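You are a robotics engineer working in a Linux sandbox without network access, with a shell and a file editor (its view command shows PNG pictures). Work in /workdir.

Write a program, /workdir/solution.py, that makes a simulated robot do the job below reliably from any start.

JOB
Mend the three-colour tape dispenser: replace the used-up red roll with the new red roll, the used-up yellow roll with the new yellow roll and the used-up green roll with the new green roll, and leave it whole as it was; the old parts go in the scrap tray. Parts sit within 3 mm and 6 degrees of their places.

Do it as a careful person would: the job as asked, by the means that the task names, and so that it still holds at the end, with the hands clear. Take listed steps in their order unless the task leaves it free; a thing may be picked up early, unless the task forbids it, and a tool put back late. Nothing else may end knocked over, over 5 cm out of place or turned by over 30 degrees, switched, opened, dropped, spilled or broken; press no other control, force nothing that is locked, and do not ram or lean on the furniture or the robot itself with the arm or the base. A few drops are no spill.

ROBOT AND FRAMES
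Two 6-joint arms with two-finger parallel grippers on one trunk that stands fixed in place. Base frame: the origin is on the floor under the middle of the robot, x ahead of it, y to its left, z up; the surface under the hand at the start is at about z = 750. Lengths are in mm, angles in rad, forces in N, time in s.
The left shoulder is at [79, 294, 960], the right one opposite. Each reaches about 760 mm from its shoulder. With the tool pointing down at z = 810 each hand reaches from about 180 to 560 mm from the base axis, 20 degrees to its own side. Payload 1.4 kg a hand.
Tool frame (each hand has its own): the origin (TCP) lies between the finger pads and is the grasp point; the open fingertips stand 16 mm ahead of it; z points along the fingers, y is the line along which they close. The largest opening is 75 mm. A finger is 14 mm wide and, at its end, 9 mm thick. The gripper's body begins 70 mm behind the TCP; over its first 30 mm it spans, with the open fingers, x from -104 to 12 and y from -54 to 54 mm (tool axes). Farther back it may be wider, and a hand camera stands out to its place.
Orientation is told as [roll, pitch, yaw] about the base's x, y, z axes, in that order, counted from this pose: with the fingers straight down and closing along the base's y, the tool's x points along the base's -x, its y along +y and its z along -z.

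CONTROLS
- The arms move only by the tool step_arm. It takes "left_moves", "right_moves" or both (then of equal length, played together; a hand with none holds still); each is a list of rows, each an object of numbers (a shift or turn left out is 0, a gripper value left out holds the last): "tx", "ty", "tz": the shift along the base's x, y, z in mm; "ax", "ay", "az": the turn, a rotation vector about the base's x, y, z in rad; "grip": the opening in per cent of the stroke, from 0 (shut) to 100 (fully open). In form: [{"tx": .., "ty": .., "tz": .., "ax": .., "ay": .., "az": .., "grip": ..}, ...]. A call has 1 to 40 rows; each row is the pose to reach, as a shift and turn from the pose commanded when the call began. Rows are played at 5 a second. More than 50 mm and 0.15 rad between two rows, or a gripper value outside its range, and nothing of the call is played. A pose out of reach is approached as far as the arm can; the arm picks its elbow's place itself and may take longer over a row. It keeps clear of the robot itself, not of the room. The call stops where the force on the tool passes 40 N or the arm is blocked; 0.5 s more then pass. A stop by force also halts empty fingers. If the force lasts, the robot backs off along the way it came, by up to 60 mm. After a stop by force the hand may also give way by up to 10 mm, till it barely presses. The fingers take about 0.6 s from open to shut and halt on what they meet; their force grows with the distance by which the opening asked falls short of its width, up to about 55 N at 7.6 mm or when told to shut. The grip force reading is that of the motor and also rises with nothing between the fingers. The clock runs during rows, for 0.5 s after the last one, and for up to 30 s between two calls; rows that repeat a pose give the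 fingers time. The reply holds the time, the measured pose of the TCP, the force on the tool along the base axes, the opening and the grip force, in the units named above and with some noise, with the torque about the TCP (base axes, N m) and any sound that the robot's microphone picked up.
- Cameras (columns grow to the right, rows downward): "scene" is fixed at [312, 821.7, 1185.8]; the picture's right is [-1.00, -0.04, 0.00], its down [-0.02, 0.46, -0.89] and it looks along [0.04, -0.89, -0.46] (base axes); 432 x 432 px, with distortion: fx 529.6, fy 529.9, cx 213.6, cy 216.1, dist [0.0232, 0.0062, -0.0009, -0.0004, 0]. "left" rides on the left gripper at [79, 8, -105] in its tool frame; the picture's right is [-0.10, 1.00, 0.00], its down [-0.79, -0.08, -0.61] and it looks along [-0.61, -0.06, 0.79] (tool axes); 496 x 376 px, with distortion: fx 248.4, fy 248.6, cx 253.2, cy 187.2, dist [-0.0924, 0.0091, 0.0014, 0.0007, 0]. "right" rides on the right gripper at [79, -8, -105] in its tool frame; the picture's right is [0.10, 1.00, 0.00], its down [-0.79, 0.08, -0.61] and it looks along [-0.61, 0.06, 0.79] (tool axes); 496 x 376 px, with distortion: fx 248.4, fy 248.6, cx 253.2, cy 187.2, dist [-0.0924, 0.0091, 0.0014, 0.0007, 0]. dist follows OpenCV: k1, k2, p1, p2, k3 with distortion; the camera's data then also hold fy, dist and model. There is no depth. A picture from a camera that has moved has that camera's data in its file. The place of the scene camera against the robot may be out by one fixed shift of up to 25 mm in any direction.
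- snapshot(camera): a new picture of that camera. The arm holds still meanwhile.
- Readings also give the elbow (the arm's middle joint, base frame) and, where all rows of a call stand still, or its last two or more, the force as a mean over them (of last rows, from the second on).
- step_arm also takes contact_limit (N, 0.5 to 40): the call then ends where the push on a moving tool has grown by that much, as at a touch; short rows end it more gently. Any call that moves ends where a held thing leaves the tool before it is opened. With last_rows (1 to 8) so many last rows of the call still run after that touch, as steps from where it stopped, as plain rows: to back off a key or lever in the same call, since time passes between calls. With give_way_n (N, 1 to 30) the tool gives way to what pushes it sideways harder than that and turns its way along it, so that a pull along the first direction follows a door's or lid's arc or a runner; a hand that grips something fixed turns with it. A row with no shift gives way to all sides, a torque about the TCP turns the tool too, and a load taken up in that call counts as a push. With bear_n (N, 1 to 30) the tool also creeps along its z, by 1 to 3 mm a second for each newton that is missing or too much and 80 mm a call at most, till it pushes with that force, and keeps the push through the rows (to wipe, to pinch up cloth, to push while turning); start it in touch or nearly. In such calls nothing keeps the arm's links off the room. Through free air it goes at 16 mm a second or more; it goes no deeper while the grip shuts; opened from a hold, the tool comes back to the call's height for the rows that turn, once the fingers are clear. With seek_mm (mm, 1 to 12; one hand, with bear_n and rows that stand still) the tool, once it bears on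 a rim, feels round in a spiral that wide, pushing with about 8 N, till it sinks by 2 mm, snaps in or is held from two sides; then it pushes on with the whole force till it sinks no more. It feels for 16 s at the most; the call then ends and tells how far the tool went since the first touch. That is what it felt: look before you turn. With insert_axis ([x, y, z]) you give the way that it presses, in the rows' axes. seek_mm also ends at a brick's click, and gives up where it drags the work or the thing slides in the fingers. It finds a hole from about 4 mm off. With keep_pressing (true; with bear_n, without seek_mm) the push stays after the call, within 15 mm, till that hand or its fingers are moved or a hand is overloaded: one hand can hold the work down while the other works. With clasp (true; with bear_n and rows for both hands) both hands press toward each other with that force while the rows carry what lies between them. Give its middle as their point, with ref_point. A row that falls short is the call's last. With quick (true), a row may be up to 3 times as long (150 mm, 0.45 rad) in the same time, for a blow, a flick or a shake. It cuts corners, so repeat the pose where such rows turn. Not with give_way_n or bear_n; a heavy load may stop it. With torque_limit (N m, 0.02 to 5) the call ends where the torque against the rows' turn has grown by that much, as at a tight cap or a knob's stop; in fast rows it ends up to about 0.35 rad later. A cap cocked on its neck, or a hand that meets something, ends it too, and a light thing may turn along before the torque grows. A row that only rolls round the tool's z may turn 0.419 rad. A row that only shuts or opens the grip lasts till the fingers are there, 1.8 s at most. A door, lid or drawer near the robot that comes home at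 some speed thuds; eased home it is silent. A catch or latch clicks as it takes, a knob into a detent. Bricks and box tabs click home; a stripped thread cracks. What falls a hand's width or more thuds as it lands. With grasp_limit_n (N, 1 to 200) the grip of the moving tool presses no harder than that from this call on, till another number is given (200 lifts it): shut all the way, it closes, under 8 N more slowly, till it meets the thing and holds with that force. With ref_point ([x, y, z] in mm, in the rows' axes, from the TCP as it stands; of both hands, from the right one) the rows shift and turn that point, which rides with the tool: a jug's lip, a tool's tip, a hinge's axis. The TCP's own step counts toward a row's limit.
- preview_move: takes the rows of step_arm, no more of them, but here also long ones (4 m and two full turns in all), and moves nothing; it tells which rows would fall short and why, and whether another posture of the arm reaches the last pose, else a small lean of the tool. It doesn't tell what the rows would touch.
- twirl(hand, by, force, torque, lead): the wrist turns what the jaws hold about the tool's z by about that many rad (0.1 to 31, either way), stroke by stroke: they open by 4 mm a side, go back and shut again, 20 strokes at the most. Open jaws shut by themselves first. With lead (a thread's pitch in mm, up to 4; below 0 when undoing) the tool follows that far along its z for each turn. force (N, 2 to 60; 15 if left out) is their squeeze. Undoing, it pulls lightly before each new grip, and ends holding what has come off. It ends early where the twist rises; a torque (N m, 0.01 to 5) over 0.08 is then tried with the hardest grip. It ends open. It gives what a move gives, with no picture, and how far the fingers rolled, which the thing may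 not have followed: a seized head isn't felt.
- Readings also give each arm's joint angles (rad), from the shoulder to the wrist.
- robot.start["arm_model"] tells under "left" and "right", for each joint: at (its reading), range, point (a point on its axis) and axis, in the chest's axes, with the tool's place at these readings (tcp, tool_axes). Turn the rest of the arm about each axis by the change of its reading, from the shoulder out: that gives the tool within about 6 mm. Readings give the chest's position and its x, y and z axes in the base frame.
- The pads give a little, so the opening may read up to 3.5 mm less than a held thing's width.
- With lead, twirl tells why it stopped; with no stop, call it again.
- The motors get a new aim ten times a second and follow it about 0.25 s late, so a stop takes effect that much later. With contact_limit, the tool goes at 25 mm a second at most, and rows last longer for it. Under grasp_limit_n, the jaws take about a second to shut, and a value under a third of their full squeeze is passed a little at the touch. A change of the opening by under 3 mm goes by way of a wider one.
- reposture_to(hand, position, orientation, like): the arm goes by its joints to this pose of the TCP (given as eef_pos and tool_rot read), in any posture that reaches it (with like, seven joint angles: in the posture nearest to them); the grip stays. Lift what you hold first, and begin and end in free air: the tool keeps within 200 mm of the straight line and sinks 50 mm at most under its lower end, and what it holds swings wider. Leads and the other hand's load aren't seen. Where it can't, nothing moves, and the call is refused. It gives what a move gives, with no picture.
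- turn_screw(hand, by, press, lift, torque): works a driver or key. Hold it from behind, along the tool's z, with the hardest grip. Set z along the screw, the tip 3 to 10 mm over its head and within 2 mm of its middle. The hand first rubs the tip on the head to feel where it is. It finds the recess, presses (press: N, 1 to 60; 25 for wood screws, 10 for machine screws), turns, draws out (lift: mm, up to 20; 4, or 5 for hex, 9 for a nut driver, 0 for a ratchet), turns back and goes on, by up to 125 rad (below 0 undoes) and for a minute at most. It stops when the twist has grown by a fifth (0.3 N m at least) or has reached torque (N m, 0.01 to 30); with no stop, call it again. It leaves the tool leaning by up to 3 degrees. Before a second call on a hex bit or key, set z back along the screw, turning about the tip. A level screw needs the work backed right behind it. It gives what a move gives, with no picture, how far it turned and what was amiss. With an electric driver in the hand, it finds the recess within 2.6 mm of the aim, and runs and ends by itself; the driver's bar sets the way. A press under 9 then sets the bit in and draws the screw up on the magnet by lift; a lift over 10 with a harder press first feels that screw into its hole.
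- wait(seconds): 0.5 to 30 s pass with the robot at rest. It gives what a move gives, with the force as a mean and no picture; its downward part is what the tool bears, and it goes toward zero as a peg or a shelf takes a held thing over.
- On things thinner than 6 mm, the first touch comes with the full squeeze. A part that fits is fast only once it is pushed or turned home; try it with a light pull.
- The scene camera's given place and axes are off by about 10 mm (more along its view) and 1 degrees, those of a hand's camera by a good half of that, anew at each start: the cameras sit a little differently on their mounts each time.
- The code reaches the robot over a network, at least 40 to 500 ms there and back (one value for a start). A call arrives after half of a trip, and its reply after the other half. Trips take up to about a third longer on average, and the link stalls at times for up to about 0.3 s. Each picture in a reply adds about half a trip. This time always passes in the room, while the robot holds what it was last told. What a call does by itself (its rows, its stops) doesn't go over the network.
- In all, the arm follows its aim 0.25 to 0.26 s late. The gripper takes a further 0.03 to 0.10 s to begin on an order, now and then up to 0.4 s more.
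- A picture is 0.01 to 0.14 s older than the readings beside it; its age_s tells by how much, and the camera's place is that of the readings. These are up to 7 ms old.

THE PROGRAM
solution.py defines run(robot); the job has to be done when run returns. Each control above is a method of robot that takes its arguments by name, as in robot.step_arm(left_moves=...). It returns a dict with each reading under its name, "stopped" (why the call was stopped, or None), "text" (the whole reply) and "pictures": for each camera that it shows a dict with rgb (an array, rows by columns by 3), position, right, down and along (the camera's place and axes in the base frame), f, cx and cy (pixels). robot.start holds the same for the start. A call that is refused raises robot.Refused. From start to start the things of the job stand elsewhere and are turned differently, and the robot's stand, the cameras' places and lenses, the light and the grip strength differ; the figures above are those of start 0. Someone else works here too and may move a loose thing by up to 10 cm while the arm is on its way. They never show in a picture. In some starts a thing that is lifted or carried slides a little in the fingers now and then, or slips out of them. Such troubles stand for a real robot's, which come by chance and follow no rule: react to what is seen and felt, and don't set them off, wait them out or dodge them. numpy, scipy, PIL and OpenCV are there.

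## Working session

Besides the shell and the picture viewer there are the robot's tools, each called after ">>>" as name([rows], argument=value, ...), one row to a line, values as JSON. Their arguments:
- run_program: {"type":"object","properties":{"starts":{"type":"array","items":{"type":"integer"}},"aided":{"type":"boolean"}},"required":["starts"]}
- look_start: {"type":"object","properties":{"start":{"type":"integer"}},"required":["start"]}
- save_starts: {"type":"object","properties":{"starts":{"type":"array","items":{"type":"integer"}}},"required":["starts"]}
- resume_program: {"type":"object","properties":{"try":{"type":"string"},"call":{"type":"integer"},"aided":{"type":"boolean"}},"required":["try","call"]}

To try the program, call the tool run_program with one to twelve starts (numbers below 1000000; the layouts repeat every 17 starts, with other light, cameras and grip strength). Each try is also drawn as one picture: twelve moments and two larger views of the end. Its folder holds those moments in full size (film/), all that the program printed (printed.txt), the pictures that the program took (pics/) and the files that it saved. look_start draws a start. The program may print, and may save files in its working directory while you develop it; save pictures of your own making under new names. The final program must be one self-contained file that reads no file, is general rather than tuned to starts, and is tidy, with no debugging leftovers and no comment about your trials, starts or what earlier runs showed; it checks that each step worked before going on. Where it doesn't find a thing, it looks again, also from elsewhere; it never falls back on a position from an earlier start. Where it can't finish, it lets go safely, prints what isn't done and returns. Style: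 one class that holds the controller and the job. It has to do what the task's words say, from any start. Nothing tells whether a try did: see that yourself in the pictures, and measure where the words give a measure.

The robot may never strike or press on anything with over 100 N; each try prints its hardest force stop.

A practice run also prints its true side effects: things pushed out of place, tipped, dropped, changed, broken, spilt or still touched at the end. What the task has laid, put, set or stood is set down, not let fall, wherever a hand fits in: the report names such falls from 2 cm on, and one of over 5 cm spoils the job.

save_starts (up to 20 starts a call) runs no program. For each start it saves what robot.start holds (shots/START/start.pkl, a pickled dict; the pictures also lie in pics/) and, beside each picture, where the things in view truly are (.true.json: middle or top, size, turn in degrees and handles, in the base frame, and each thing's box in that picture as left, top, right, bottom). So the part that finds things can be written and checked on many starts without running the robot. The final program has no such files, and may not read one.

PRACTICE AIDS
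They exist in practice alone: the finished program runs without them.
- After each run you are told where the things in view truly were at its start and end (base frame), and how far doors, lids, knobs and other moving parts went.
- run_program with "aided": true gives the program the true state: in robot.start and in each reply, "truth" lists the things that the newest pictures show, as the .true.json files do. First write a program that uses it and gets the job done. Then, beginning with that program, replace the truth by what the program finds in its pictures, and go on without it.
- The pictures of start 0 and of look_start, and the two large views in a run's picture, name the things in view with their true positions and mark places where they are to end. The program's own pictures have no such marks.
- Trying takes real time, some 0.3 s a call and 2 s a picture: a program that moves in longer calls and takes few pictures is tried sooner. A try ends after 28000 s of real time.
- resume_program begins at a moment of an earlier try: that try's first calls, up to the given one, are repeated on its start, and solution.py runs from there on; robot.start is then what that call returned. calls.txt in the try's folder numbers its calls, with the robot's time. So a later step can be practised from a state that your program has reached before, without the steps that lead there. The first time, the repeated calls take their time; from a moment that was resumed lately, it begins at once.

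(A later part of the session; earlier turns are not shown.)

```bash
cd /workdir; cat dev.py; cat S2; cat G; cat V; cat drops.py
```

```text
# development wrapper: logs, overlays and truth comparison around the real program
import glob,os,pickle,time,traceback,sys
SRC=''.join(open(f).read() for f in sorted(glob.glob('/workdir/src/[a-z]_*.py')))
for a,b in(('spread=np.linalg.inv(H))','spread=np.linalg.inv(H),pixels=pixels,good=good)'),('        return max((f for f in fits if agreement(f) > 0.42','        self.fits = fits; return max((f for f in fits if agreement(f) > 0.42'),('Record(zero=','Record(used=used, zero='),('width=width, cost=cost','width=width, room=room, cost=cost')):
    assert a in SRC,a;SRC=SRC.replace(a,b)
open('/tmp/built.py','w').write(SRC)
exec(compile(SRC,'/tmp/built.py','exec'))
np.set_printoptions(precision=1,suppress=True,linewidth=200)
BUDGET=900;MAXREC=12;DROPS=None
if os.path.exists('/workdir/drops.py'): exec(open('/workdir/drops.py').read())
G=Record(rec=0,log=None,n=0,t=0,truth={},view=None,fits=[],calls=[],step='')
def say(*a):
    if G.log: print(f'[{G.n} t{G.t:.0f}]',*a,file=G.log,flush=True)
def draw(v,fits,s=2):
    im=cv2.resize((np.clip(v.image/200,0,1)**.75*255).astype(np.uint8),None,fx=s,fy=s,interpolation=cv2.INTER_CUBIC)
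    for f in fits:
        if not hasattr(f,'pixels'): continue
        for q,g in zip(f.pixels,f.good):
            cv2.circle(im,tuple(((q+.5)*s*16-8).astype(int).tolist()),12,(0,255,255) if g else (255,0,255),-1,cv2.LINE_AA,4)
    return im
VIEWS=[]
_fit=fit
def fit(view,model,guess,slack,play,keep=3):
    f=_fit(view,model,guess,slack,play,keep)
    if not hasattr(view,'fits'): view.fits=[];VIEWS.append(view)
    view.fits.append(f);f.guess=guess
    return f
def flush(keep=0):
    while len(VIEWS)>keep:
        v=VIEWS.pop(0)
        if hasattr(v,'n'): cv2.imwrite(f'dbg/{v.n:03d}_{v.hand.name[0]}.jpg',draw(v,[f for f in v.fits if f.score>.35] or v.fits)[...,::-1],[1,88]);save(G.m,v)
class Spy:
    def __init__(s,r): s.r=r;s.start=r.start;s.Refused=r.Refused;s.keep(r.start)
    def keep(s,res):
        for t in res.get('truth',[]):
            if 'centre' in t and t['name']!='ribbed spindle': G.truth[t['name']]=t
        sp=[t for t in res.get('truth',[]) if t['name']=='ribbed spindle']
        if 'truth' in res: G.spindles=sp;G.fresh=res['truth']
        G.t=res.get('t',G.t)
    def __getattr__(s,k):
        def call(**kw):
            if G.n>=BUDGET: raise KeyboardInterrupt('budget')
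            res=getattr(s.r,k)(**kw);G.n+=1;s.keep(res)
            odd=[l[:200] for l in res['text'].split('\n') if any(w in l for w in('reach','heard','short','left the','slip','meet'))]
            if odd or res.get('stopped'): say('!!',k,res.get('stopped'),odd)
            G.calls.append((k,kw,{a:b for a,b in res.items() if a!='pictures'}))
            return res
        return call
def tru(name):
    t=G.truth.get(name);return None if t is None else np.array(t['centre'])
def desc(T): return f'{T[:3,3]} ax{np.round(T[:3,0]*100).astype(int)}'
class Dev(Mender):
    def view_from(s,hand,picture):
        v=super().view_from(hand,picture);v.n=G.n;v.picture=picture;v.truth=getattr(G,'fresh',None);return v
    def learn(s,view,found):
        b=s.belief.copy();seen=view.camera@found.T
        stands=pose(turn(Z*b[38]),(*b[36:38],795))
        super().learn(view,found)
        say(f'  learn {view.hand.name} v{view.n} {found.score:.2f}/{found.count} miss',seen[:3,3]-stands[:3,3],np.degrees(turn_of(seen@inverse(stands))),'REJECTED' if (b==s.belief).all() else '')
    def look(s,hand):
        before=hand.holds if hand.held else None
        v=super().look(hand)
        if hand.held:
            f=G.state;raw=hand.camera@f.T
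            say(f'  held {hand.held.name} {f.score:.2f}/{f.count}',desc(raw),'was',desc(before),'w',hand.width,'sp',hand.held.spindle)
        v.step=G.step;v.held=hand.held and hand.held.name;v.holds=getattr(hand,'holds',None)
        return v
    def measure(s,view,model,guess,slack,play,keep=3):
        f=super().measure(view,model,guess,slack,play,keep)
        if sys._getframe(1).f_code.co_name not in('<listcomp>','best'): say(f'  measure v{getattr(view,"n","")} {f.score:.2f}/{f.count}',desc(f.place),'off',f.place[:3,3]-guess[:3,3],f'{angle(f.place[:3,0],guess[:3,0]):.1f}deg')
        return f
    def settle(s,hand,T,*a,**k):
        n=G.n;ok=super().settle(hand,T,*a,**k);now=s.tool(hand)
        say(f'  settle {hand.name} {G.n-n} calls err',now[:3,3]-T[:3,3],f'{np.degrees(apart(now,T)[1]):.1f}deg',ok);return ok
    def shut(s,hand,force,width):
        ok=super().shut(hand,force,width);say(f'  shut {hand.name} for {width} w',hand.width,ok,'other moved',s.tool(hand.other)[:3,3]-getattr(s,'p0',s.tool(hand.other)[:3,3]) if G.step in('meet',) else '');return ok
    def meeting(s,holder,grips,width):
        p=super().meeting(holder,grips,width)
        say('  meeting',p and (desc(p.place),f'room {hands_apart(inverse(holder.holds),holder.width,p.T,width):.1f} body {bodies_apart(inverse(holder.holds),p.T):.1f} grip',desc(inverse(p.T)),'q',solve(holder.arm,p.place@inverse(holder.holds)),solve(holder.other.arm,p.place@p.T)));return p
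    def approach(s,hand,T,gaps,way=Z):
        s.p0=s.tool(hand.other)[:3,3]
        super().approach(hand,T,gaps,way)
        if gaps: say(f'  approach {hand.name} to {gaps[-1]} err',s.tool(hand)[:3,3]-T[:3,3]-way*gaps[-1],'q3 %.2f'%hand.q[2])
    def spot(s,view,thing,near,*a):
        f=super().spot(view,thing,near,*a)
        if not a:
            b=f or max(s.fits,key=lambda f:f.score*f.count*f.paint**4,default=None)
            say(f'  spot v{view.n} {thing.name}','FOUND' if f else 'none',b and f'{desc(b.place)} sp {b.spindle} {b.score:.2f}/{b.count} paint {b.paint:.2f}')
            if not hasattr(view,'fits'): view.fits=[];VIEWS.append(view)
            if b and hasattr(b,'pixels'): b.guess=b.T;view.fits.append(b)
        return f
    def with_spindle(s,view,thing,found):
        f=G.state=super().with_spindle(view,thing,found)
        if f is not found or f.paint<.8: say(f'  state v{view.n} {thing.name} {thing.spindle}->{f.spindle} {f.score:.2f}/{f.count} paint {f.paint:.2f} (was {found.score:.2f} {found.paint:.2f})')
        return f
    def send(s,hand,path,opening=None,**o):
        t=hand.held
        if DROPS and t and opening is None and len(path)>3 and t.colour not in G.dropped:
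            kind=('spindle' if t.radius==DRUM else ('core' if t.spindle is None else 'old') if t.radius==CORE else None if t.spindle is None else 'fast' if t.fast else 'loose')
            who=[sys._getframe(k).f_code.co_name for k in(1,2,3)]
            lift=who[1:]==['withdraw','pick'];carry=who[0]=='follow'
            if kind==G.want[t.colour] and(carry and G.rng.random()<.8 or lift and G.rng.random()<.25):
                G.dropped.add(t.colour);k=len(path)-1 if lift else int(G.rng.integers(1,min(len(path),18)))
                rows=[dict(zip(("tx","ty","tz","ax","ay","az"),difference(T,hand.read).tolist())) for T in path[:k+2]]
                rows[k]['grip']=float(min(100,100*(hand.width+8)/STROKE));rows.append({**rows[-1],'grip':0.})
                r=s.robot.step_arm(**{hand.name+'_moves':rows});s.read(r);hand.lead=np.zeros(6)
                say('DROP',t.name,kind,'lift' if lift else f'row {k}/{len(path)}',s.tool(hand)[:3,3]);raise Trouble('forced drop')
        return super().send(hand,path,opening,**o)
    def recover(s):
        G.rec+=1
        if not isinstance(sys.exc_info()[1],(Trouble,type(None))): say('Error',traceback.format_exc()[-700:])
        if G.rec>MAXREC: say('RECOVER',sys.exc_info()[1]);raise KeyboardInterrupt('too many recoveries')
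        say('RECOVER',sys.exc_info()[1]);say('  truth',[(t['name'],t['centre'],t.get('tilt')) for t in getattr(G,'fresh',[]) if any(k in t['name'] for k in('red','yellow','green','ribbed')) and 'centre' in t and abs(t['centre'][2]-795)>1]);super().recover();say('  holds',[(h.held and h.held.name,h.width) for h in s.hands])
def save(s,v):
    hand=v.hand
    pickle.dump(dict(picture=v.picture,hand=hand.name,q=v.q,width=v.width,other=v.other,camera=v.camera,mount=hand.camera,solids=v.solids,truth=v.truth,step=getattr(v,'step',''),
        held=getattr(v,'held',None),holds=getattr(v,'holds',None),fits=[(f.T,f.guess,f.score,f.count) for f in getattr(v,'fits',[])],dispenser=s.dispenser),open(f'dbg/{v.n:03d}_{hand.name[0]}.pkl','wb'))
def traced(name):
    base=getattr(Mender,name)
    def f(s,*a,**k):
        G.step=name;say('==',name,*[getattr(x,'name',x) for x in a if isinstance(x,str) or hasattr(x,'name')])
        try: r=base(s,*a,**k)
        except Trouble as e: raise
        if name=='share_work': say('  keeper',s.keeper.name)
        if name=='survey':
            for h in s.hands:
                say('cam',h.name,h.camera[:3,3],'terms',np.degrees(s.belief[h.terms]).round(2).tolist())
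            say('dispenser',desc(s.dispenser),tru('used-up yellow roll'),'tray',s.tray is not None and desc(s.tray),tru('scrap tray'))
            for c in COLOURS: say(c,s.rolls[c].place is not None and s.rolls[c].place[:3,3],tru(c+' roll'))
            cv2.imwrite('dbg/bare.png',np.uint8(255-s.relief()[::-1,::-1]*3))
        flush(2);return r
    setattr(Dev,name,f)
for name in STEPS if 'STEPS' in globals() else 'survey hand_over meet scrap draw_spindle thread seat push_home inspect search pick put_down set_aside find_tray share_work'.split():
    if hasattr(Mender,name): traced(name)
def run(robot):
    os.makedirs('dbg',exist_ok=True);G.log=open('log.txt','w');t0=time.process_time()
    m=Dev(Spy(robot));G.m=m
    if DROPS:
        G.rng=np.random.default_rng(int(np.asarray(robot.start['pictures']['scene']['rgb'],int).sum())+SALT);G.dropped=set()
        G.want={c:G.rng.choice(list(DROPS),p=np.array(list(DROPS.values()))/sum(DROPS.values())) for c in COLOURS};say('want',G.want)
    try: m.mend()
    except Trouble as e: say('END',e)
    except KeyboardInterrupt as e: say('ABORT',e)
    except Exception: say(traceback.format_exc()[-900:])
    say('DONE' if all(t.done for t in m.things[:6]) else 'UNFINISHED');flush();pickle.dump(G.calls,open('calls.pkl','wb'));say('cpu',time.process_time()-t0)
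#!/bin/bash
# short story of a run: drops, recoveries, finds
r=${1%%:*}; s=${1#*:}; [ "$s" = "$1" ] && s='*'
for d in runs/$(printf %03d $((10#$r)))_start$s; do echo "#### $d"; grep -E "DROP|RECOVER|FOUND|Error|left the|ABORT|DONE|UNFIN|== set_aside|keeper right|state .*[0-9e]->" $d/log.txt | grep -v "forced drop" | grep -vE "state .* (None->None|0->0|15.0->15.0)" | sed -E 's/ +/ /g; s/ t[0-9]+\]/]/; s/step_arm stopped in//; s/; the commanded.*//' | cut -c1-135 | awk '{k=$0; sub(/^\[[0-9]+\] /,"",k); if(k!=p) print; p=k}' | head -${2:-45}; done
#!/bin/bash
# G run:start first last [width] : log lines between two calls
r=${1%%:*}; s=${1#*:}
grep -v "learn\| 0 calls\|  truth\|  holds" runs/$(printf %03d $((10#$r)))_start$s/log.txt | awk -F'[][ ]' -v a=$2 -v b=$3 '$2>=a && $2<=b' | sed -E 's/ +/ /g; s/ t[0-9]+\]/]/' | cut -c1-${4:-170}
#!/usr/bin/env python3
# V run start:call ... -> v/m.jpg : crops round the fits of saved looks
import sys,glob,numpy as np,cv2,pickle
from mont import mont
from dev import make_view,project
r=int(sys.argv[1]);ims=[];labs=[];full=False;cols=4
for a in sys.argv[2:]:
    if a=='full': full=True;continue
    if ':' in a: s,a=a.split(':')
    f=glob.glob(f'/workdir/runs/{r:03d}_start{s}/dbg/{int(a):03d}_*.jpg')
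    if not f: print('missing',s,a);continue
    im=cv2.imread(f[0])[...,::-1]
    if full: im=cv2.resize(im,None,fx=.62,fy=.62,interpolation=cv2.INTER_AREA)
    else:
        d=pickle.load(open(f[0][:-3]+'pkl','rb'));v=make_view(d['picture'])
        c=project(v,d['fits'][-1][0][:3,3])*2 if d['fits'] else np.array([496,300.])
        c=np.clip(c,[190,170],[802,582]).astype(int);im=im[c[1]-170:c[1]+170,c[0]-190:c[0]+190]
    ims.append(np.ascontiguousarray(im));labs.append(f'{s}:{a}')
mont(ims,'/workdir/v/m.jpg',3 if full else 5,1.0,labels=labs)
DROPS=dict(loose=6,fast=2.5,old=1,spindle=1,core=.5);SALT=2;BUDGET=1100;MAXREC=16
```

```bash
cd /workdir; cat src/h_job.py
```

```text
    # ---------------------------------------------------------------------------- handling

    def sight(self, hand, thing):
        """Look at a resting thing, and note where it is now."""
        view = self.look(hand)
        if self.bays[thing.colour] is thing:
            self.need_dispenser(view)
        elif not self.locate(view, thing):
            thing.place = None
            raise Trouble(f"the {thing.name} is not where it was")
        elif thing.place is not None and not self.in_tray(thing):
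            self.note_edges(view, thing)

    def need_dispenser(self, view):
        """Go on only if the view shows the dispenser; else look for it."""
        if not view.dispenser:
            self.recover()
            if not any(other.dispenser for other in self.look_around(self.dispenser[:3, 3])):
                raise Trouble("the dispenser is nowhere to be seen")
            raise Trouble("the dispenser was not where it had been")

    def over(self, hand, thing, planner, opening=None):
        """Go above a resting thing and look at it; gives the plan, fitted to what was seen."""
        self.park(hand.other)
        plan = planner()
        for attempt in range(4):
            if not plan:
                raise Trouble(f"the {thing.name} is out of the {hand.name} hand's reach")
            before = self.place_of(thing)
            self.travel(hand, shift(Z * HOVER) @ plan.T, opening)
            self.sight(hand, thing)
            change, heights, fresh = self.place_of(thing) @ inverse(before), self.relief(thing), planner()
            plan.T = change @ plan.T
            stayed = apart(self.place_of(thing), before)[0] < 18 and norm(turn_of(change)) < 0.2
            gain = fresh and self.crowding(plan.T, plan.width, heights) - self.crowding(fresh.T, plan.width, heights)
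            if stayed and (not fresh or gain < 40 or attempt > 1):
                return plan
            plan = fresh
        raise Trouble(f"the {thing.name} does not stay in its place")

    def pick(self, hand, thing, grips):
        """Take up a resting thing with one of these grips, and see how it lies in the hand."""
        plan = self.over(hand, thing, lambda: self.plan_pick(hand, thing, grips), 2 * max(thing.radius, COLLAR) + SPARE)
        width = girth(thing, plan.grip)
        self.approach(hand, plan.T, (26, 14, 6, 0))
        self.settle(hand, plan.T, 1.2, 3)
        if apart(self.tool(hand), plan.T)[0] > 5 or not self.shut(hand, thing.force, width):
            for side in (-1, 1) if hand.width > width else ():
                self.bumps[cells_near(apply(plan.T, (0, side * (thing.radius + 8), 12)), 7)] = 1
            raise Trouble(f"the {hand.name} hand does not get hold of the {thing.name}")
        self.take(hand, thing, self.place_of(thing))
        if thing.spindle and not from_side(hand.holds):
            thing.spindle = 0
        self.withdraw(hand)
        self.look(hand)

    def above(self, hand, place):
        """Carry a thing to above a place and look; gives the place as the hand will have it."""
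        self.park(hand.other)
        plan = self.plan(hand, place, [hand.holds], hand.width, self.relief())
        if not plan:
            raise Trouble(f"a place is out of the {hand.name} hand's reach")
        self.travel(hand, shift(Z * 55) @ plan.T)
        return plan.T @ plan.grip, self.look(hand)

    def put_down(self, hand, place):
        """Lower what a hand holds onto a place and let go; a loose spindle rises as its pin meets the desk."""
        thing, standing = hand.held, place[2, 0] > 0.9
        self.approach(hand, place @ inverse(hand.holds), (26, 14, 6, 1))
        if standing and thing.radius > DRUM and thing.spindle is not None:
            self.settle(hand, shift(Z * 1.5) @ place @ inverse(hand.holds), 3, 2)
            thing.spindle, thing.fast = STANDS_OUT, False
        self.open(hand, hand.width + SPARE)
        thing.place = None if standing and thing.radius == DRUM else place
        thing.hint, thing.shifted = place[:3, 3], True
        self.withdraw(hand)

    def set_aside(self, hand):
        """Set a thing down on the bare desk. A spindle cannot stand, so it is first taken from the side."""
        if hand.held.radius == DRUM and not from_side(hand.holds) and self.hand_over(hand, DRUM_GRIPS):
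            hand = hand.other
        self.put_down(hand, self.above(hand, self.free_spot(hand))[0])

    def meet(self, holder, plan, opening):
        """Bring the free hand to what the other holds; gives that thing's place."""
        taker, thing = holder.other, holder.held
        holder.meetings += 1
        if max(apart(plan.place, self.tool(holder) @ holder.holds)) > 0.01:
            self.park(taker)
            self.travel(holder, plan.place @ inverse(holder.holds))
            self.look(holder)
        place = self.tool(holder) @ holder.holds
        way = (place @ plan.T)[:3, :3] @ BACK
        self.travel(taker, shift(way * 80) @ place @ plan.T, opening)
        for gaps, slack in (((), 16), ((45, 26), 5)):
            self.approach(taker, place @ plan.T, gaps, way)
            view = self.look(taker)
            found = self.measure(view, model_of(thing), place, slack, 0.04)
            if found.score > 0.5:
                # Where little of the thing shows, its distance is no surer than the arms' readings are.
                ray = unit(place[:3, 3] - view.camera[:3, 3]) * (found.count < 55 and thing.radius == ROLL)
                place = shift(ray * (ray @ difference(place, found.place)[:3]) / 2) @ found.place
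            elif not gaps:
                raise Trouble(f"the {taker.name} hand does not see the {thing.name}")
        self.approach(taker, place @ plan.T, (19, 12, 6, 0), way)
        self.settle(taker, place @ plan.T, 1.5, 2)
        return place

    def back_off(self, hand):
        self.withdraw(hand, self.tool(hand)[:3, :3] @ BACK, 80)

    def hand_over(self, giver, grips):
        """Pass a thing to the other hand, if that can take it with one of these grips."""
        taker, thing = giver.other, giver.held
        width = girth(thing, grips[0])
        plan = not taker.held and self.meeting(giver, grips, width)
        if not plan:
            return False
        place = self.meet(giver, plan, width + SPARE)
        if not self.shut(taker, thing.force, width):
            raise Trouble(f"the {taker.name} hand closed to {taker.width} mm at the {thing.name}")
        self.take(taker, thing, place)
        self.open(giver, giver.width + 10)
        self.back_off(giver)
        self.look(taker)
        return True

    def obtain(self, thing, hand, grips, suits):
        """Get a thing into a hand with a grip that suits, by way of the other hand or the desk if need be."""
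        other = hand.other
        if not grips:
            raise Trouble(f"no grip on the {thing.name} will do")
        for _ in range(7):
            if hand.held is thing and suits(hand.holds):
                return
            if other.held is thing and not hand.held:
                if not self.hand_over(other, grips):
                    self.set_aside(other)
                continue
            taker, choice = (hand, None) if hand.held else self.taker_for(thing, hand, grips)
            if not taker.held:
                self.pick(taker, thing, choice)
            elif not (taker.held is thing and self.hand_over(taker, self.counter_grips(thing, taker.holds))):
                self.set_aside(taker)
        raise Trouble(f"the {hand.name} hand does not get a good grip on the {thing.name}")

    def counter_grips(self, thing, grip):
        return self.end_grips(thing) if from_side(grip) else self.side_grips(thing)

    def taker_for(self, thing, hand, grips):
        """Which hand should pick a thing up, and how, if it is wanted in this hand with these grips."""
        if self.place_of(thing) is None:
            self.search(thing)
        counter, every = self.counter_grips(thing, grips[0]), self.side_grips(thing) + self.end_grips(thing)
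        odd, other = self.odd_grips(thing), hand.other
        for taker, choice in ((hand, grips), (other, counter[:3]), (other, counter), (hand, every), (other, every),
                              (other, odd), (hand, odd)):
            if self.plan_pick(taker, thing, choice):
                return taker, choice
        thing.hint, thing.place = self.place_of(thing)[:3, 3], None
        raise Trouble(f"the {thing.name} lies where neither hand can take it")

    # ---------------------------------------------------------------------------- the job

    def ready_roll(self, roll):
        """Make sure that a new roll stands where the helper can work on it with ease."""
        holder = self.holder(roll)
        if not holder:
            if roll.place is None:
                self.search(roll)
            if roll.place[2, 0] > 0.98 and self.plan_thread(roll, COLLAR_GRIPS):
                easy = self.plan_pick(self.helper, roll, TOP_GRIPS[:3])
                if roll.shifted or easy and easy.cost < 80:
                    return
            holder = min(self.hands, key=lambda hand: getattr(self.plan_pick(hand, roll, TOP_GRIPS), "cost", np.inf))
        self.obtain(roll, holder, TOP_GRIPS, lambda grip: not from_side(grip))
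        self.set_aside(holder)

    def draw_spindle(self, colour):
        """The keeper lifts the used-up roll out of its bay; the helper draws the spindle from it."""
        core, spindle, roll = self.cores[colour], self.spindles[colour], self.rolls[colour]
        keeper, hand = self.keeper, self.helper
        self.ready_roll(roll)
        self.obtain(core, keeper, CORE_GRIPS, from_side)
        plan = self.meeting(keeper, self.good_grips(self.plan_thread, roll, COLLAR_GRIPS), 2 * COLLAR)
        if not plan:
            self.set_aside(keeper)
            raise Trouble(f"the fingers do not fit round the collar of the {spindle.name}")
        place = self.meet(keeper, plan, 2 * COLLAR + 12)
        for back in (1.5, 3, 5, None):
            if self.shut(hand, core.force, 2 * COLLAR):
                break
            if back is None or hand.width < 2 * COLLAR:
                raise Trouble(f"the {hand.name} hand closed to {hand.width} mm at the {spindle.name}")
            self.open(hand, 2 * COLLAR + 10)
            self.settle(hand, place @ shift(X * back) @ plan.T, 0.8)
        self.shut(hand, spindle.force, 2 * COLLAR)
        self.take(hand, spindle, place @ shift(X * core.spindle))
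        start, core.fast = self.tool(hand), False
        for distance in (24, 60):
            self.line(hand, shift(place[:3, 0] * distance) @ start, 4)
        core.spindle = None
        self.look(keeper)

    def scrap(self, colour):
        """Lay the used-up roll in the scrap tray, and see that it is there."""
        core = self.cores[colour]
        if self.tray is None:
            self.find_tray()
        if core.place is None and not self.holder(core):
            self.search(core)
        if not self.in_tray(core):
            hand = self.porter(core)
            self.obtain(core, hand, CORE_GRIPS + TOP_GRIPS, lambda grip: True)
            place = self.scrap_spot(hand)
            if place is None:
                self.find_tray()
                raise Trouble("no free place in the scrap tray is in reach")
            place, view = self.above(hand, self.tray @ place)
            place = inverse(self.tray) @ place
            self.follow_tray(view)
            place = self.tray @ place
            if any(other.done and apart(other.place, place)[0] < 34 for other in self.cores.values()):
                raise Trouble("the place in the scrap tray is taken")
            self.put_down(hand, place)
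            self.sight(hand, core)
        core.done = self.in_tray(core)

    def in_tray(self, thing):
        if thing.place is None or self.tray is None:
            return False
        local = apply(inverse(self.tray), thing.place[:3, 3])
        return (np.abs(local[:2]) < TRAY.half - 8).all() and local[2] < 35

    def thread(self, colour):
        """Put the spindle into the new roll, nose first, till its pin stands on the desk."""
        hand, spindle, roll = self.helper, self.spindles[colour], self.rolls[colour]
        self.ready_roll(roll)
        self.obtain(spindle, hand, self.good_grips(self.plan_thread, roll, SPINDLE_GRIPS),
                    lambda grip: self.plan_thread(roll, [grip]))
        plan = self.over(hand, roll, lambda: self.plan_thread(roll, [hand.holds]))
        attitude, aside = (plan.T @ plan.grip)[:3, :3], unit(plan.T[:3, 0] * (1, 1, 0)) * self.aside()

        def aim():
            return pose(attitude, roll.place[:3, 3] + Z * STANDS_OUT + aside) @ inverse(hand.holds)
        self.approach(hand, aim(), (38, 29))
        self.sight(hand, roll)
        self.lower_into(hand, aim(), (25, 22, 19, 16, 12, 6, 1), 5.5)
        self.open(hand, 2 * COLLAR + SPARE)
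        roll.spindle = STANDS_OUT
        self.withdraw(hand, distance=30)

    def push_home(self, roll):
        """The helper's fingertips push on the collar till the spindle snaps into the roll."""
        plan = self.meeting(self.keeper, PUSH_GRIPS, 0)
        if not plan:
            self.set_aside(self.keeper)
            raise Trouble(f"the spindle in the {roll.name} is out of reach")
        plan.T, self.sounds = shift(X * (roll.spindle + 2)) @ plan.T, ""
        place = self.meet(self.keeper, plan, 11)
        for depth in range(8, 45 + int(roll.spindle), 7):
            if "snap" not in self.sounds:
                self.line(self.helper, place @ shift(X * -depth) @ plan.T, 4)
        roll.spindle, roll.fast = 0, True
        self.back_off(self.helper)
        self.look(self.keeper)

    def seat(self, colour):
        """Lower the new roll with its spindle into the bay, and see that it sits there."""
        hand, roll = self.keeper, self.rolls[colour]
        self.obtain(roll, hand, self.good_grips(self.plan_seat, roll, ROLL_GRIPS),
                    lambda grip: self.plan_seat(roll, [grip]))
        if not roll.fast:
            return self.push_home(roll)
        before = self.bay(colour)
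        place, view = self.above(hand, before)
        self.need_dispenser(view)
        if apart(before, self.bay(colour))[0] > 15:
            raise Trouble("the dispenser is not where it was")

        def aim(along):
            return self.bay(colour) @ shift(X * along) @ inverse(before) @ place @ inverse(hand.holds)
        # The spindle enters midway between the walls, and then leans its collar toward one of them.
        midway = (NOSE - SPINDLE) / 2 + self.aside()
        self.approach(hand, aim(midway), (46, 38))
        self.look(hand)
        self.lower_into(hand, aim(midway), (33, 29, 25, 21, 15, 14), 19)
        self.lower_into(hand, aim(0.5), (9, 4, 0, 0), 8)
        if not roll.fast:
            raise Trouble(f"the spindle has come loose in the {roll.name}")
        self.open(hand, 2 * ROLL + 12)
        self.bays[colour] = roll
        self.withdraw(hand)
        self.inspect(roll, self.look(hand))

    def inspect(self, roll, view):
        """See whether a new roll sits in its bay within 3 mm and 6 degrees."""
        bay = self.bay(roll.colour)
        found = self.measure(view, model_of(roll), bay, 10, 0.1)
        roll.done = found.score > 0.5 and self.in_bay(roll.colour, found.place)
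        if not roll.done:
            self.bays[roll.colour], roll.hint = None, bay[:3, 3]
            roll.place = found.place if found.score > 0.5 else None
            raise Trouble(f"the {roll.name} does not sit in its bay")

    def recover(self):
        """After trouble: feel what the hands still hold, and get them clear."""
        for hand in self.hands:
            with suppress(Exception):
                self.send(hand, [hand.read] * 3)
        for hand in self.hands:
            if hand.held and hand.width < hand.gripped - 6:
                hand.held.hint, hand.held = self.tool(hand)[:3, 3], None
        for hand in sorted(self.hands, key=lambda hand: bool(hand.held)):
            core = hand.held and self.cores[hand.held.colour]
            if core and hand.held.radius == DRUM and core.spindle is not None:
                hand.held = None if hand.other.held is core else core
            with suppress(Exception):
                if not hand.held:
                    self.open(hand, min(hand.width + 12, STROKE))
                if apart(self.tool(hand), self.tool(hand.other))[0] < 70:
                    self.back_off(hand)
                elif self.lowest(hand, self.tool(hand)) < TABLE + 60:
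                    self.withdraw(hand)

    def attempt(self, step, *arguments):
        """Take a step, and recover if it fails; tell whether it worked."""
        try:
            step(*arguments)
        except Exception as trouble:
            print(trouble)
            self.recover()
            return False
        return True

    def renew(self, colour):
        """Take the steps that one colour still needs, each up to a few times."""
        core, roll, tries = self.cores[colour], self.rolls[colour], Counter()
        self.share_work(roll)
        while not (core.done and roll.done):
            to_scrap = not core.done and tries[self.scrap] < TRIES
            if core.spindle is not None:
                step = self.draw_spindle
            elif to_scrap and (not self.helper.held or self.porter(core).held is core):
                step = self.scrap
            else:
                step = self.thread if roll.spindle is None else self.seat
            tries[step] += 1
            if tries[step] > TRIES or roll.done and step != self.scrap:
                return
            self.attempt(step, colour)

    def let_go(self):
        """Set down whatever the hands still hold, and take them away."""
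        for hand in self.hands * 2:
            if hand.held:
                self.attempt(self.set_aside, hand)
            self.attempt(self.park, hand)

    def mend(self):
        """Do the job, with a second round for whatever the first left undone."""
        if self.attempt(self.survey) or self.attempt(self.survey):
            for colour in COLOURS * 2:
                self.attempt(self.renew, colour)
                self.let_go()
        undone = [f"the {core.name} is not in the scrap tray" for core in self.cores.values() if not core.done]
        undone += [f"the {roll.name} is not in its bay" for roll in self.rolls.values() if not roll.done]
        print(f"Not done: {'; '.join(undone)}." if undone else "The dispenser is mended.")


def run(robot):
    Mender(robot).mend()
```

```bash
cd /workdir; cat src/g_plan.py
```

```text
    # ---------------------------------------------------------------------------- planning

    def bay(self, colour):
        return self.dispenser @ shift(X * BAY[colour])

    def in_bay(self, colour, place):
        """Whether both pins lie in the slots, the right way round and within 3 mm along them.
        Toward the collar's side the wall itself stops the roll well within that."""
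        local = inverse(self.bay(colour)) @ place
        return -3 < local[0, 3] < 5 and norm(local[1:3, 3]) < 3.2 and angle(local[:3, 0], X) < 6

    def place_of(self, thing):
        return self.bay(thing.colour) if self.bays[thing.colour] is thing else thing.place

    def holder(self, thing):
        return next((hand for hand in self.hands if hand.held is thing), None)

    def relief(self, but=None):
        """How high things other than the dispenser may stand on each cell of the desk."""
        heights = np.where(self.bare > 0, 0.0, 35.0)
        cells = np.dstack([CELLS, np.full(heights.shape, TABLE)])
        heights[self.on_dispenser(cells, 11)] = 12
        if self.tray is not None:
            beyond = (np.abs(apply(inverse(self.tray), cells)[..., :2]) - TRAY.half).max(2)
            heights[beyond < 10] = TRAY.rim
            heights[beyond < -10] = 0
        if but and but.place is not None:
            heights[cells_near(but.place[:3, 3], max(but.radius, 20) + 11)] = 0
            heights[(bridged(self.edges) | (self.bumps > 0)) & ~cells_near(but.place[:3, 3], but.radius + 1)] = 35
        for thing in self.things:
            if thing.place is not None and thing is not but:
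                heights[cells_near(thing.place[:3, 3], max(thing.radius, 20) + 6)] = 2 * (thing.place[2, 3] - TABLE) + 4
        return np.maximum(heights, 1.5 * cv2.GaussianBlur(heights, (0, 0), 3))

    @staticmethod
    def crowding(T, width, heights):
        """How much of a hand that closes on this width dips into what may stand on the desk."""
        points = apply(T, np.r_[hand_points(width + SPARE), hand_points(width)])
        below = heights[cell_of(points)]
        return np.maximum(0, TABLE + below + 4 - points[:, 2])[below > 1].sum() / 5

    def plan(self, hand, place, grips, width, heights):
        """The reachable tool pose, with one of these grips on a round thing at this place, that
        keeps the hand clearest of all around it and the arm most at ease; None if there is none."""
        outline, walls = hand_points(width + SPARE), moved(self.dispenser, DISPENSER_SOLIDS)
        floor, options = min(TABLE + TRAY.floor, place[2, 3] - max(HALF, width / 2 * norm(place[:2, 0]))), []
        surroundings = place[:3, 3] + lattice((40, 20), (0, 1), (0, 1))
        for rank, grip in enumerate(grips):
            poses = place @ ROLLED[::1 if from_side(grip) else 3] @ inverse(grip)
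            for T, q, raised in zip(poses, solve(hand.arm, poses), solve(hand.arm, shift(Z * HOVER) @ poses)):
                if T[2, 2] > -0.6 or abs(T[2, 1]) > 0.5 or margin(hand.arm, q) < REACH_MARGIN:
                    continue
                points = apply(T, outline)
                room = clearance(points, walls)
                if room > -1.5 and points[:, 2].min() > floor + 1:
                    eye = apply(T, hand.camera[:3, 3]) + Z * HOVER
                    hidden = (entry(surroundings - eye, moved(shift(-eye), TRUNK)[0]) < 1).mean()
                    strain = (15 * abs(q[5]) + np.interp(min(q[2], raised[2]), (0.4, 0.8, 1.1), (260, 36, 0))
                              + 200 * max(0, 0.3 - margin(hand.arm, q)))
                    cost = (self.crowding(T, width, heights) + strain + 12 * rank + 25 * max(0, 5 - room)
                            + 150 * abs(T[2, 1]) + 4 * max(0, 25 - clearance(points, TRUNK)) + 300 * hidden
                            + 12 * in_side_walls(points, place).sum())
                    options.append(Record(T=T, grip=grip, width=width, cost=cost))
        options.sort(key=lambda option: option.cost)
        return next((option for option in options if self.reaches(hand, option.T, 45)), None)

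    def plan_pick(self, hand, thing, grips):
        return self.plan(hand, self.place_of(thing), grips, 2 * max(thing.radius, COLLAR), self.relief(thing))

    def plan_thread(self, roll, grips):
        return self.plan(self.helper, roll.place @ shift(X * STANDS_OUT), grips, 2 * COLLAR, self.relief(roll))

    def plan_seat(self, roll, grips):
        return self.plan(self.keeper, self.bay(roll.colour), grips, 2 * ROLL, self.relief())

    @staticmethod
    def good_grips(planner, roll, grips):
        """The grips with which a later step is about as easy as it can be, the best first."""
        plans = [plan for plan in (planner(roll, [grip]) for grip in grips) if plan]
        costs = [plan.cost + 2 * rank for rank, plan in enumerate(plans)]
        return [plans[k].grip for k in np.argsort(costs) if costs[k] < min(costs) + 40]

    def share_work(self, roll):
        """Choose which hand is to work at a roll's bay; it had best reach the scrap tray too."""
        costs = []
        for self.keeper, self.helper in (self.hands, self.hands[::-1]):
            seat = self.plan_seat(roll, ROLL_GRIPS)
            thread = roll.place is not None and self.plan_thread(roll, COLLAR_GRIPS)
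            far = self.tray is None or norm(self.tray[:2, 3] - self.keeper.arm.points[0][:2]) > 610
            costs.append((seat.cost if seat else 999) + (min(thread.cost, 60) if thread else 60)
                         + (0 if self.keeper is self.porter() else 110 if far else 25))
        self.keeper, self.helper = self.hands if costs[0] <= costs[1] else self.hands[::-1]

    def porter(self, core=None):
        """The hand that holds a used-up roll if it reaches the scrap tray, or else the one by the tray."""
        holder = core and self.holder(core)
        if holder and self.tray is not None and self.scrap_spot(holder) is not None:
            return holder
        return self.left if self.tray is None or self.tray[1, 3] > -30 else self.right

    @staticmethod
    def rests(hand, point, headings):
        """The poses in which what a hand holds can be set down on a point."""
        radius, steep = hand.held.radius, abs(hand.holds[2, 0])
        lying = [shift(point + Z * (radius + (radius == DRUM))) @ spin(Z, heading) for heading in headings]
        standing = [axis_pose(point + Z * (PIN if radius == DRUM else HALF), Z, X)]
        if from_nose(hand.holds):
            standing = [shift(point + Z * (PIN - 1)) @ spin(Z, heading) @ spin(Y, 66) for heading in headings]
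        return lying * int(steep < 0.85) + standing * int(steep > 0.5)

    def scrap_spot(self, hand):
        """A free place in the scrap tray for what a hand holds, in the tray's frame; None if there is none."""
        heights, options = self.relief(), []
        others = [core.place[:2, 3] for core in self.cores.values() if core.place is not None]
        for point in lattice((52, 26), (26, 26), (0, 1)) + Z * TRAY.floor:
            room = min([norm(apply(self.tray, point)[:2] - other) for other in others], default=99)
            for place in self.rests(hand, point, range(0, 360, 45)) if room > 36 else ():
                plan = self.plan(hand, self.tray @ place, [hand.holds], 2 * CORE, heights)
                if plan:
                    options.append((plan.cost - min(room, 70) - 0.3 * abs(point[0]), place))
        return cheapest(options)

    def bare_places(self, hands, radius):
        """Points of the desk with free room round them and near these hands, the best first."""
        room = cv2.distanceTransform(np.uint8(self.relief() < 15), cv2.DIST_L2, 5) * CELL
        room[self.on_dispenser(np.dstack([CELLS, np.full(room.shape, TABLE)]), radius + 15)] = 0
        stretch = np.max([np.linalg.norm(CELLS - hand.arm.points[0][:2], axis=2) for hand in hands], 0)
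        merit = np.minimum(room, 65) - 0.25 * np.maximum(stretch - 450, 0) - 0.5 * np.maximum(310 - CELLS[..., 0], 0)
        merit[(room < radius + 8) | (CELLS[..., 0] < 240) | (np.abs(CELLS[..., 1]) > 340)] = -np.inf
        if self.tray is not None:
            merit[cells_near(self.tray[:3, 3], 100)] = -np.inf
        while merit.max() > -np.inf:
            point = np.r_[CELLS[np.unravel_index(merit.argmax(), merit.shape)], TABLE]
            merit[cells_near(point, 30)] = -np.inf
            yield point

    def free_spot(self, hand):
        """A bare place for what a hand holds; if it can be, where the hand that will need it can take it."""
        thing, heights = hand.held, self.relief()
        user = (self.keeper, self.side_grips(thing)[:2]) if from_side(hand.holds) else (self.helper, TOP_GRIPS[:3])
        if from_nose(hand.holds):
            user = self.keeper, self.side_grips(thing)
        if thing.radius == CORE and thing.spindle is None:
            user = self.porter(), user[1]
        for grips in ([(hand, [hand.holds]), user], [(hand, [hand.holds])]):
            options = []
            for rank, point in enumerate(islice(self.bare_places([h for h, _ in grips], thing.radius), 15)):
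                for place in self.rests(hand, point, range(0, 360, 30)):
                    plans = [self.plan(h, place, choice, 2 * thing.radius, heights) for h, choice in grips]
                    if all(plans):
                        options.append((sum(plan.cost for plan in plans) + 10 * rank, place))
                if options and min(cost for cost, _ in options) < 50 + 20 * rank:
                    break
            if options:
                return cheapest(options)
        raise Trouble(f"there is no free place for the {thing.name}")

    @staticmethod
    def side_grips(thing):
        return {DRUM: DRUM_GRIPS, CORE: CORE_GRIPS, ROLL: ROLL_GRIPS}[thing.radius]

    @staticmethod
    def end_grips(thing):
        return SPINDLE_GRIPS if thing.radius == DRUM else TOP_GRIPS

    @staticmethod
    def odd_grips(thing):
        """Grips that are good only for getting a thing out of an awkward place."""
        sides = [in_hand(tilt, -6 * (thing.radius == DRUM), 10) for tilt in (90, -90, 77, -103, 67, -113, 54, -126)]
        return sides + [shift(Z * 6 * (thing.radius == DRUM)) @ grip @ spin(Y, 180) for grip in TOP_GRIPS]

    def meeting(self, holder, grips, width):
        """Where in the air to hold a thing, and the other hand's pose in that thing's frame for one
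        of these grips, with the fingers of both hands between each other. None if they don't fit,
        or if that has been tried twice with this hold."""
        if holder.meetings > 1:
            return None
        taker, own, pairs = holder.other, inverse(holder.holds), {}
        for rank, grip in enumerate(grips):
            for T in ROLLED @ inverse(grip):
                if abs(T[:3, 1] @ own[:3, 1]) < 0.5:
                    room = min(hands_apart(own, holder.width, T, width + spare) for spare in (0, SPARE))
                    kind = (np.cross(T[:3, 1], own[:3, 1])[0] > 0, grip[0, 0] > 0)
                    merit = room > 0.8 and min(room, bodies_apart(own, T) - 3, 6) - rank
                    if room > 0.8 and merit > pairs.get(kind, [-np.inf])[0]:
                        pairs[kind] = merit, T
        now = self.tool(holder) @ holder.holds
        upward = -1 if from_nose(holder.holds) else 1
        places = np.r_[(IN_THE_AIR[:, None] @ spin(Z, 90 - 90 * upward) @ ROLLED[::3]).reshape(-1, 4, 4), [now]]
        over_tray = self.tray is not None and cells_near(self.tray[:3, 3], 80)
        heights = cv2.blur(np.maximum(self.relief(), TRAY.rim * over_tray), (25, 25))[cell_of(places[:, :3, 3])]
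        corners, options = np.concatenate(hand_parts(STROKE)), []
        for room, T in pairs.values():
            poses = [(holder, places @ own), (taker, places @ T), (taker, places @ T @ shift(BACK * 80))]
            ease = np.min([margin(hand.arm, solve(hand.arm, P)) for hand, P in poses], 0)
            low = np.min([(P[:, 2, :3] @ corners.T).min(1) + P[:, 2, 3] for _, P in poses], 0)
            spread = sum(SIDE[hand.name] * (P[:, 1, :3] @ hand.arm.wrist + P[:, 1, 3]) for hand, P in poses[:2])
            merit = (100 * np.minimum(ease, 0.5) + np.interp(spread, (60, 170, 200), (-30, 25, 30))
                     + 8 * room - 0.5 * heights - 10 * sum(P[:, 2, 2] for _, P in poses[:2])
                     + 3 * (places[:, :3, :3] * now[:3, :3]).sum((1, 2)))
            merit[-1] += 20
            merit -= 50 * holder.meetings * (np.abs(places - now)[:, :3, 3].max(1) < 40)
            tips_out = upward * places[:, 2, 0] < 0.2
            merit[(ease < REACH_MARGIN) | (low < SAFE_HEIGHT) | (spread < 60) | tips_out] = -np.inf
            options += [(merit[k], places[k], T) for k in np.argsort(-merit)[:20] if merit[k] > -np.inf]
        plans = []
        for merit, place, T in options:
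            if self.reaches(holder, place @ own) and all(
                    self.reaches(taker, place @ T @ shift(BACK * gap)) for gap in (0, 80)):
                gap = bodies_apart(self.as_read(holder, place @ own), self.as_read(taker, place @ T))
                plans.append(Record(place=place, T=T, merit=merit + 6 * min(0, gap - 2)))
        return max(plans, key=lambda plan: plan.merit, default=None)
```

```bash
cd /workdir; cat src/e_robot.py
```

```text
# ------------------------------------------------------------------------------------ the robot

REACH_MARGIN = 0.1
SAFE_HEIGHT = TABLE + 105
DOWN = np.diag([-1.0, 1.0, -1.0])
BACK = np.array([-0.42, 0.0, -0.91])  # The way, in the tool's frame, in which a hand leaves the other.
TERM_DOUBT = np.radians([2, 2, 2, 2, 2, 2, 0, 0.3, 0.4, 2, 2, 2, 0, 0, 0, 0.4, 0.4, 0.4])
STANDS_OUT = PIN - HALF
SPARE = 14  # How much wider than a thing the fingers open.
HOVER = 48
TRIES = 7
# Grips, the best first. Those from the side are the ones that fit between the dispenser's walls.
CORE_GRIPS = [in_hand(tilt, along, 9) for tilt, along in
              ((113, -1), (-67, -1), (119, 0), (-74, 1), (125, 2), (106, -2), (-61, -2), (-55, -4))]
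ROLL_GRIPS = [in_hand(tilt, along, 9 if tilt > 0 else 10.5) for tilt, along in
              ((113, -1.5), (-71, 2), (119, -0.5), (-74, 3), (125, 1.5), (-67, 0.5), (106, -3.5))]
DRUM_GRIPS = [in_hand(tilt, -6, 10) for tilt in (113, -67, 124, -77, 103, -56, 131, -49)]
TOP_GRIPS = [in_hand(tilt, 0, 12) for tilt in (15, 9, 24, 0, 31, -9, 38, -18)]
COLLAR_GRIPS = [in_hand(tilt, HALF, 16.7 + 0.135 * abs(tilt)) for tilt in (24, 17, 31, 9, 38, 0, -9)]
SPINDLE_GRIPS = [shift(Z * -5) @ grip for grip in COLLAR_GRIPS]
PUSH_GRIPS = [in_hand(tilt, SPINDLE, 16) for tilt in (17, 24, 9, 0)]
ALL_AXES = [apply(spin(Z, heading) @ spin(Y, tilt), Z)
            for tilt, count in ((0, 1), (28, 10), (58, 12), (87, 20), (122, 12), (157, 10), (180, 1))
            for heading in np.arange(count) * 360 / count]
ROLLED = np.array([spin(X, degrees) for degrees in range(0, 360, 5)])
IN_THE_AIR = np.array([shift((x, y, TABLE + 155)) @ spin(Z, heading) @ spin(Y, -rise)
                       for x in (330, 400) for y in (-130, -50, 30, 110)
                       for heading in range(0, 360, 15) for rise in (20, 40, 60)])
Trouble = RuntimeError  # Raised where a step did not go as it should.


class Mender:
    """Both arms, what they know of the desk, and the job."""

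    def __init__(self, robot):
        self.robot, start = robot, robot.start
        chest = pose(np.transpose(start["chest axes"]), start["chest position"])
        self.hands = [Record(name=name, arm=make_arm(start["arm_model"][name], chest), held=None,
                             lead=np.zeros(6), camera=nominal_camera(name), terms=slice(18 * k, 18 * k + 18))
                      for k, name in enumerate(SIDE)]
        self.left, self.right = self.hands
        self.left.other, self.right.other = self.right, self.left
        # The keeper works at the bay; the helper draws, threads and pushes the spindle.
        self.keeper, self.helper = self.hands
        self.read(start)
        for hand in self.hands:
            hand.mount = inverse(hand.read) @ make_view(start["pictures"][hand.name]).camera
        # The joint errors of both arms and the dispenser's x, y and heading, with their covariance.
        self.belief = np.zeros(39)
        self.doubt = np.diag(np.r_[TERM_DOUBT, TERM_DOUBT, 50, 50, 0.3] ** 2)
        self.dispenser = self.tray = None
        self.cores = {c: make_thing(f"used-up {c} roll", c, CORE, 12, 0) for c in COLOURS}
        self.rolls = {c: make_thing(f"new {c} roll", c, ROLL, 18, None) for c in COLOURS}
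        self.spindles = {c: make_thing(f"spindle of the {c} roll", c, DRUM, 22, 0) for c in COLOURS}
        self.things = [*self.cores.values(), *self.rolls.values(), *self.spindles.values()]
        self.bays = dict(self.cores)
        # By the desk's cells: how surely bare it is, where close views show edges, where fingers met something.
        self.bare, self.edges, self.bumps = np.zeros((3, *CELLS.shape[:2]))
        self.sounds, self.caught = "", 0

    # ---------------------------------------------------------------------------- moving

    def read(self, reply):
        for hand in self.hands:
            rotation = Rotation.from_euler("xyz", reply[hand.name + "_tool_rot"]).as_matrix() @ DOWN
            hand.read = pose(rotation, reply[hand.name + "_eef_pos"])
            hand.q, hand.width = solve(hand.arm, hand.read), reply[hand.name + "_gripper_width"]

    def errors(self, hand, q):
        return joint_errors(self.belief[hand.terms], joint_loads(hand.arm, q))

    def tool(self, hand, q=None):
        """Where the tool truly is at these joint readings, as far as is known."""
        q = hand.q if q is None else q
        return forward(hand.arm, q + self.errors(hand, q))[0]

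    def joints_for(self, hand, T):
        """The joint readings at which the tool truly has this pose, and their margin."""
        true = solve(hand.arm, T)
        q = true - self.errors(hand, true - self.errors(hand, true))
        return np.clip(q, *(hand.arm.range + (0.08, -0.08)).T), min(margin(hand.arm, true), margin(hand.arm, q))

    def as_read(self, hand, T):
        """The pose that the readings give when the tool truly has this one."""
        return forward(hand.arm, self.joints_for(hand, T)[0])[0]

    def reaches(self, hand, T, rise=0):
        """Whether the hand can have this pose and rise straight from it, clear of the trunk."""
        for height in np.linspace(0, rise, 3 if rise else 1):
            q, room = self.joints_for(hand, shift(Z * height) @ T)
            if room < REACH_MARGIN or not self.clear_of_trunk(hand, q):
                return False
        return True

    def clear_of_trunk(self, hand, q):
        return all(clearance(apply(T, hand_points()), TRUNK) > room
                   for T, room in ((forward(hand.arm, q)[0], 13), (self.tool(hand, q), 3)))

    def send(self, hand, path, opening=None, **options):
        """Play poses, given as they are to be read, as rows; the first that falls short is the last."""
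        base, count = hand.read, int(np.ceil(len(path) / np.ceil(len(path) / 20)))
        for first in range(0, len(path), count):
            rows = [dict(zip(("tx", "ty", "tz", "ax", "ay", "az"), difference(T, base).tolist()))
                    for T in path[first:first + count]]
            if opening is not None:
                rows[0]["grip"] = float(min(100, 100 * opening / STROKE))
            try:
                reply = self.robot.step_arm(**{hand.name + "_moves": rows}, **options)
            except self.robot.Refused as reason:
                raise Trouble(f"a move of the {hand.name} arm was refused: {reason}") from reason
            self.read(reply)
            heard = str(reply.get("heard", ""))
            self.sounds += heard
            if hand.held and "pop" in heard:
                hand.held.fast = False
            if reply["stopped"]:
                hand.lead = np.zeros(6)
                raise Trouble(f"the {hand.name} arm stopped: {reply['stopped']}")
            if "out of reach" in reply["text"]:
                return
            base = path[first:first + count][-1]
        hand.lead = hand.lead + difference(base, hand.read)

    def ease(self, hand):
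        """Take back what the command has run ahead of a hand that something held up."""
        lead = norm(hand.lead[:3])
        if lead > 11:
            count = int(max(lead / 20, norm(hand.lead[3:]) / 0.1)) + 2
            backs = np.linspace(0, hand.lead * (5 / lead - 1), count)[1:]
            self.send(hand, [pose(turn(back[3:]) @ hand.read[:3, :3], hand.read[:3, 3] + back[:3]) for back in backs])

    def line(self, hand, T, step=15, opening=None):
        """Move straight to a true pose."""
        goal = self.as_read(hand, T)
        distance, turning = apart(hand.read, goal)
        count = int(max(distance / step, turning / 0.1)) + 1
        self.send(hand, [blend(hand.read, goal, (k + 1) / count) for k in range(count)], opening)

    def settle(self, hand, T, within=1.0, tries=4):
        """Work off what the joints' friction leaves of the way; tell whether that succeeded."""
        share, before = 1.0, np.zeros(3)
        for _ in range(tries):
            miss = difference(T, self.tool(hand))[:3]
            if norm(miss) < within:
                break
            share, before = share / 2 if miss @ before < 0 else share, miss
            self.line(hand, blend(self.tool(hand), T, share), 3)
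        return apart(self.tool(hand), T)[0] < within + 2

    def approach(self, hand, T, gaps, way=Z):
        """Come toward a pose from one side, mending the course at each gap and never going back."""
        for gap in gaps:
            left = (self.tool(hand)[:3, 3] - T[:3, 3]) @ way
            self.line(hand, shift(way * min(gap, left)) @ T, 4 + max(gap, 0) / 5)

    def lower_into(self, hand, T, gaps, mouth):
        """Lower a held thing gently into an opening; it must get nearer than `mouth` to its place."""
        self.approach(hand, T, gaps)
        if self.tool(hand)[2, 3] - T[2, 3] > mouth:
            self.approach(hand, T, gaps[-1:])
        self.caught = self.caught + 1 if self.tool(hand)[2, 3] - T[2, 3] > mouth else 0
        if self.caught:
            raise Trouble(f"the {hand.held.name} is caught on an edge")

    def aside(self):
        """How far to aim off the middle of an opening after the thing was caught on its edge."""
        return (0, -1.5, 1.5)[self.caught % 3]

    def withdraw(self, hand, way=Z, distance=50):
        self.ease(hand)
        self.line(hand, shift(way * distance) @ self.tool(hand), 10)

    def lowest(self, hand, T):
        return min(apply(T, hand_points())[:, 2].min(), apply(T, Z * 15)[2] - (30 if hand.held else 0))

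    def follow(self, hand, stops, opening=None):
        """Move by the joints from stop to stop; gives the joint readings that the arm has passed."""
        path = [hand.q]
        for stop in stops:
            poses = [forward(hand.arm, q)[0] for q in np.linspace(path[-1], stop, 13)]
            steps = np.array([apart(A, B) for A, B in zip(poses, poses[1:])]) / (32 if hand.held else 42, 0.13)
            path += list(np.linspace(path[-1], stop, int(12 * steps.max()) + 2)[1:])
        self.send(hand, [forward(hand.arm, q)[0] for q in path[1:]], opening)
        return path[:np.argmin([norm(q - hand.q) for q in path]) + 1]

    def route(self, hand, T):
        """Stops that lead to a pose above everything on the desk, clear of the robot itself and of walls."""
        now, (goal, room), options = self.tool(hand), self.joints_for(hand, T), []
        if room < 0:
            raise Trouble(f"a place is out of the {hand.name} arm's reach")
        for extra in (0, 25, 50, 80, 120):
            stops = []
            for end, q in ((now, hand.q), (T, goal)):
                rise = max(0, SAFE_HEIGHT - self.lowest(hand, end)) + extra
                outward = (end[:3, 3] - hand.arm.points[0]) * (1, 1, 0)
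                way = Z + unit(outward) * np.interp(norm(outward), (230, 280, 460, 540), (0.4, 0, 0, -0.5))
                stops.append(self.joints_for(hand, shift(way * rise) @ end)[0] if rise else q)
            way = [(q, self.tool(hand, q)) for q in np.linspace(*stops, 16)]
            walled = [in_side_walls(apply(P, hand_points()), now, T).sum() for _, P in way]
            gaps = [hands_apart(P, STROKE, self.tool(hand.other), hand.other.width) for _, P in way]
            fault = (5 * (max(walled) - max(walled[0], walled[-1])) + max(0, min(gaps[0], gaps[-1], 25) - min(gaps))
                     + 3 * max(0, SAFE_HEIGHT - 12 - min(self.lowest(hand, P) for _, P in way))
                     + 50 * sum(not self.clear_of_trunk(hand, q) for q, _ in way))
            options.append((fault + extra / 10, [*stops, goal]))
            if not fault:
                break
        return cheapest(options)

    def travel(self, hand, T, opening=None):
        """Go to a pose, straight if it is near and else by a route; come back if the way is barred."""
        def near(limit):
            return norm(self.tool(hand)[:2, 3] - T[:2, 3]) < limit and apart(self.tool(hand), T)[1] < 0.6
        if near(25):
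            return self.line(hand, T, 25, opening)
        trail = self.follow(hand, self.route(hand, T), opening)
        if not near(45):
            trail += self.follow(hand, self.route(hand, T), opening)
        if not (near(45) and self.settle(hand, T, 12, 2)):
            self.follow(hand, trail[::-1])
            raise Trouble(f"the {hand.name} hand did not get where it should")
        hand.lead = np.zeros(6)

    def park(self, hand):
        """Take a hand out of the other's way, high up on its own side."""
        side = SIDE[hand.name]
        T = shift((300, 400 * side, 990)) @ spin(Z, 20 * side) @ pose(DOWN) @ spin(Y, -10)
        if apart(self.tool(hand), T)[0] > 30:
            self.travel(hand, T)

    def open(self, hand, opening):
        self.ease(hand)
        hand.held = None
        self.send(hand, [hand.read], opening)

    def shut(self, hand, force, width):
        """Grip gently, and tell by the opening whether the fingers hold something of this width."""
        self.send(hand, [hand.read], 0, grasp_limit_n=force)
        return -3.5 < hand.width - width < 0.6

    def take(self, hand, thing, place):
        """Note that the hand holds a thing which was at this place."""
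        hand.held, hand.gripped, hand.meetings = thing, hand.width, 0
        hand.holds = self.between_pads(inverse(self.tool(hand)) @ place, True)
        thing.place, thing.done = None, False
        if self.bays[thing.colour] is thing:
            self.bays[thing.colour] = None

    @staticmethod
    def between_pads(T, centred=False):
        """The nearest pose that the pads allow to a round thing, with its y along the tool's."""
        axis = T[:3, 0] * (1, 0, 1)
        return axis_pose(T[:3, 3] * (1, not centred, 1), axis, np.cross(axis, Y))
```

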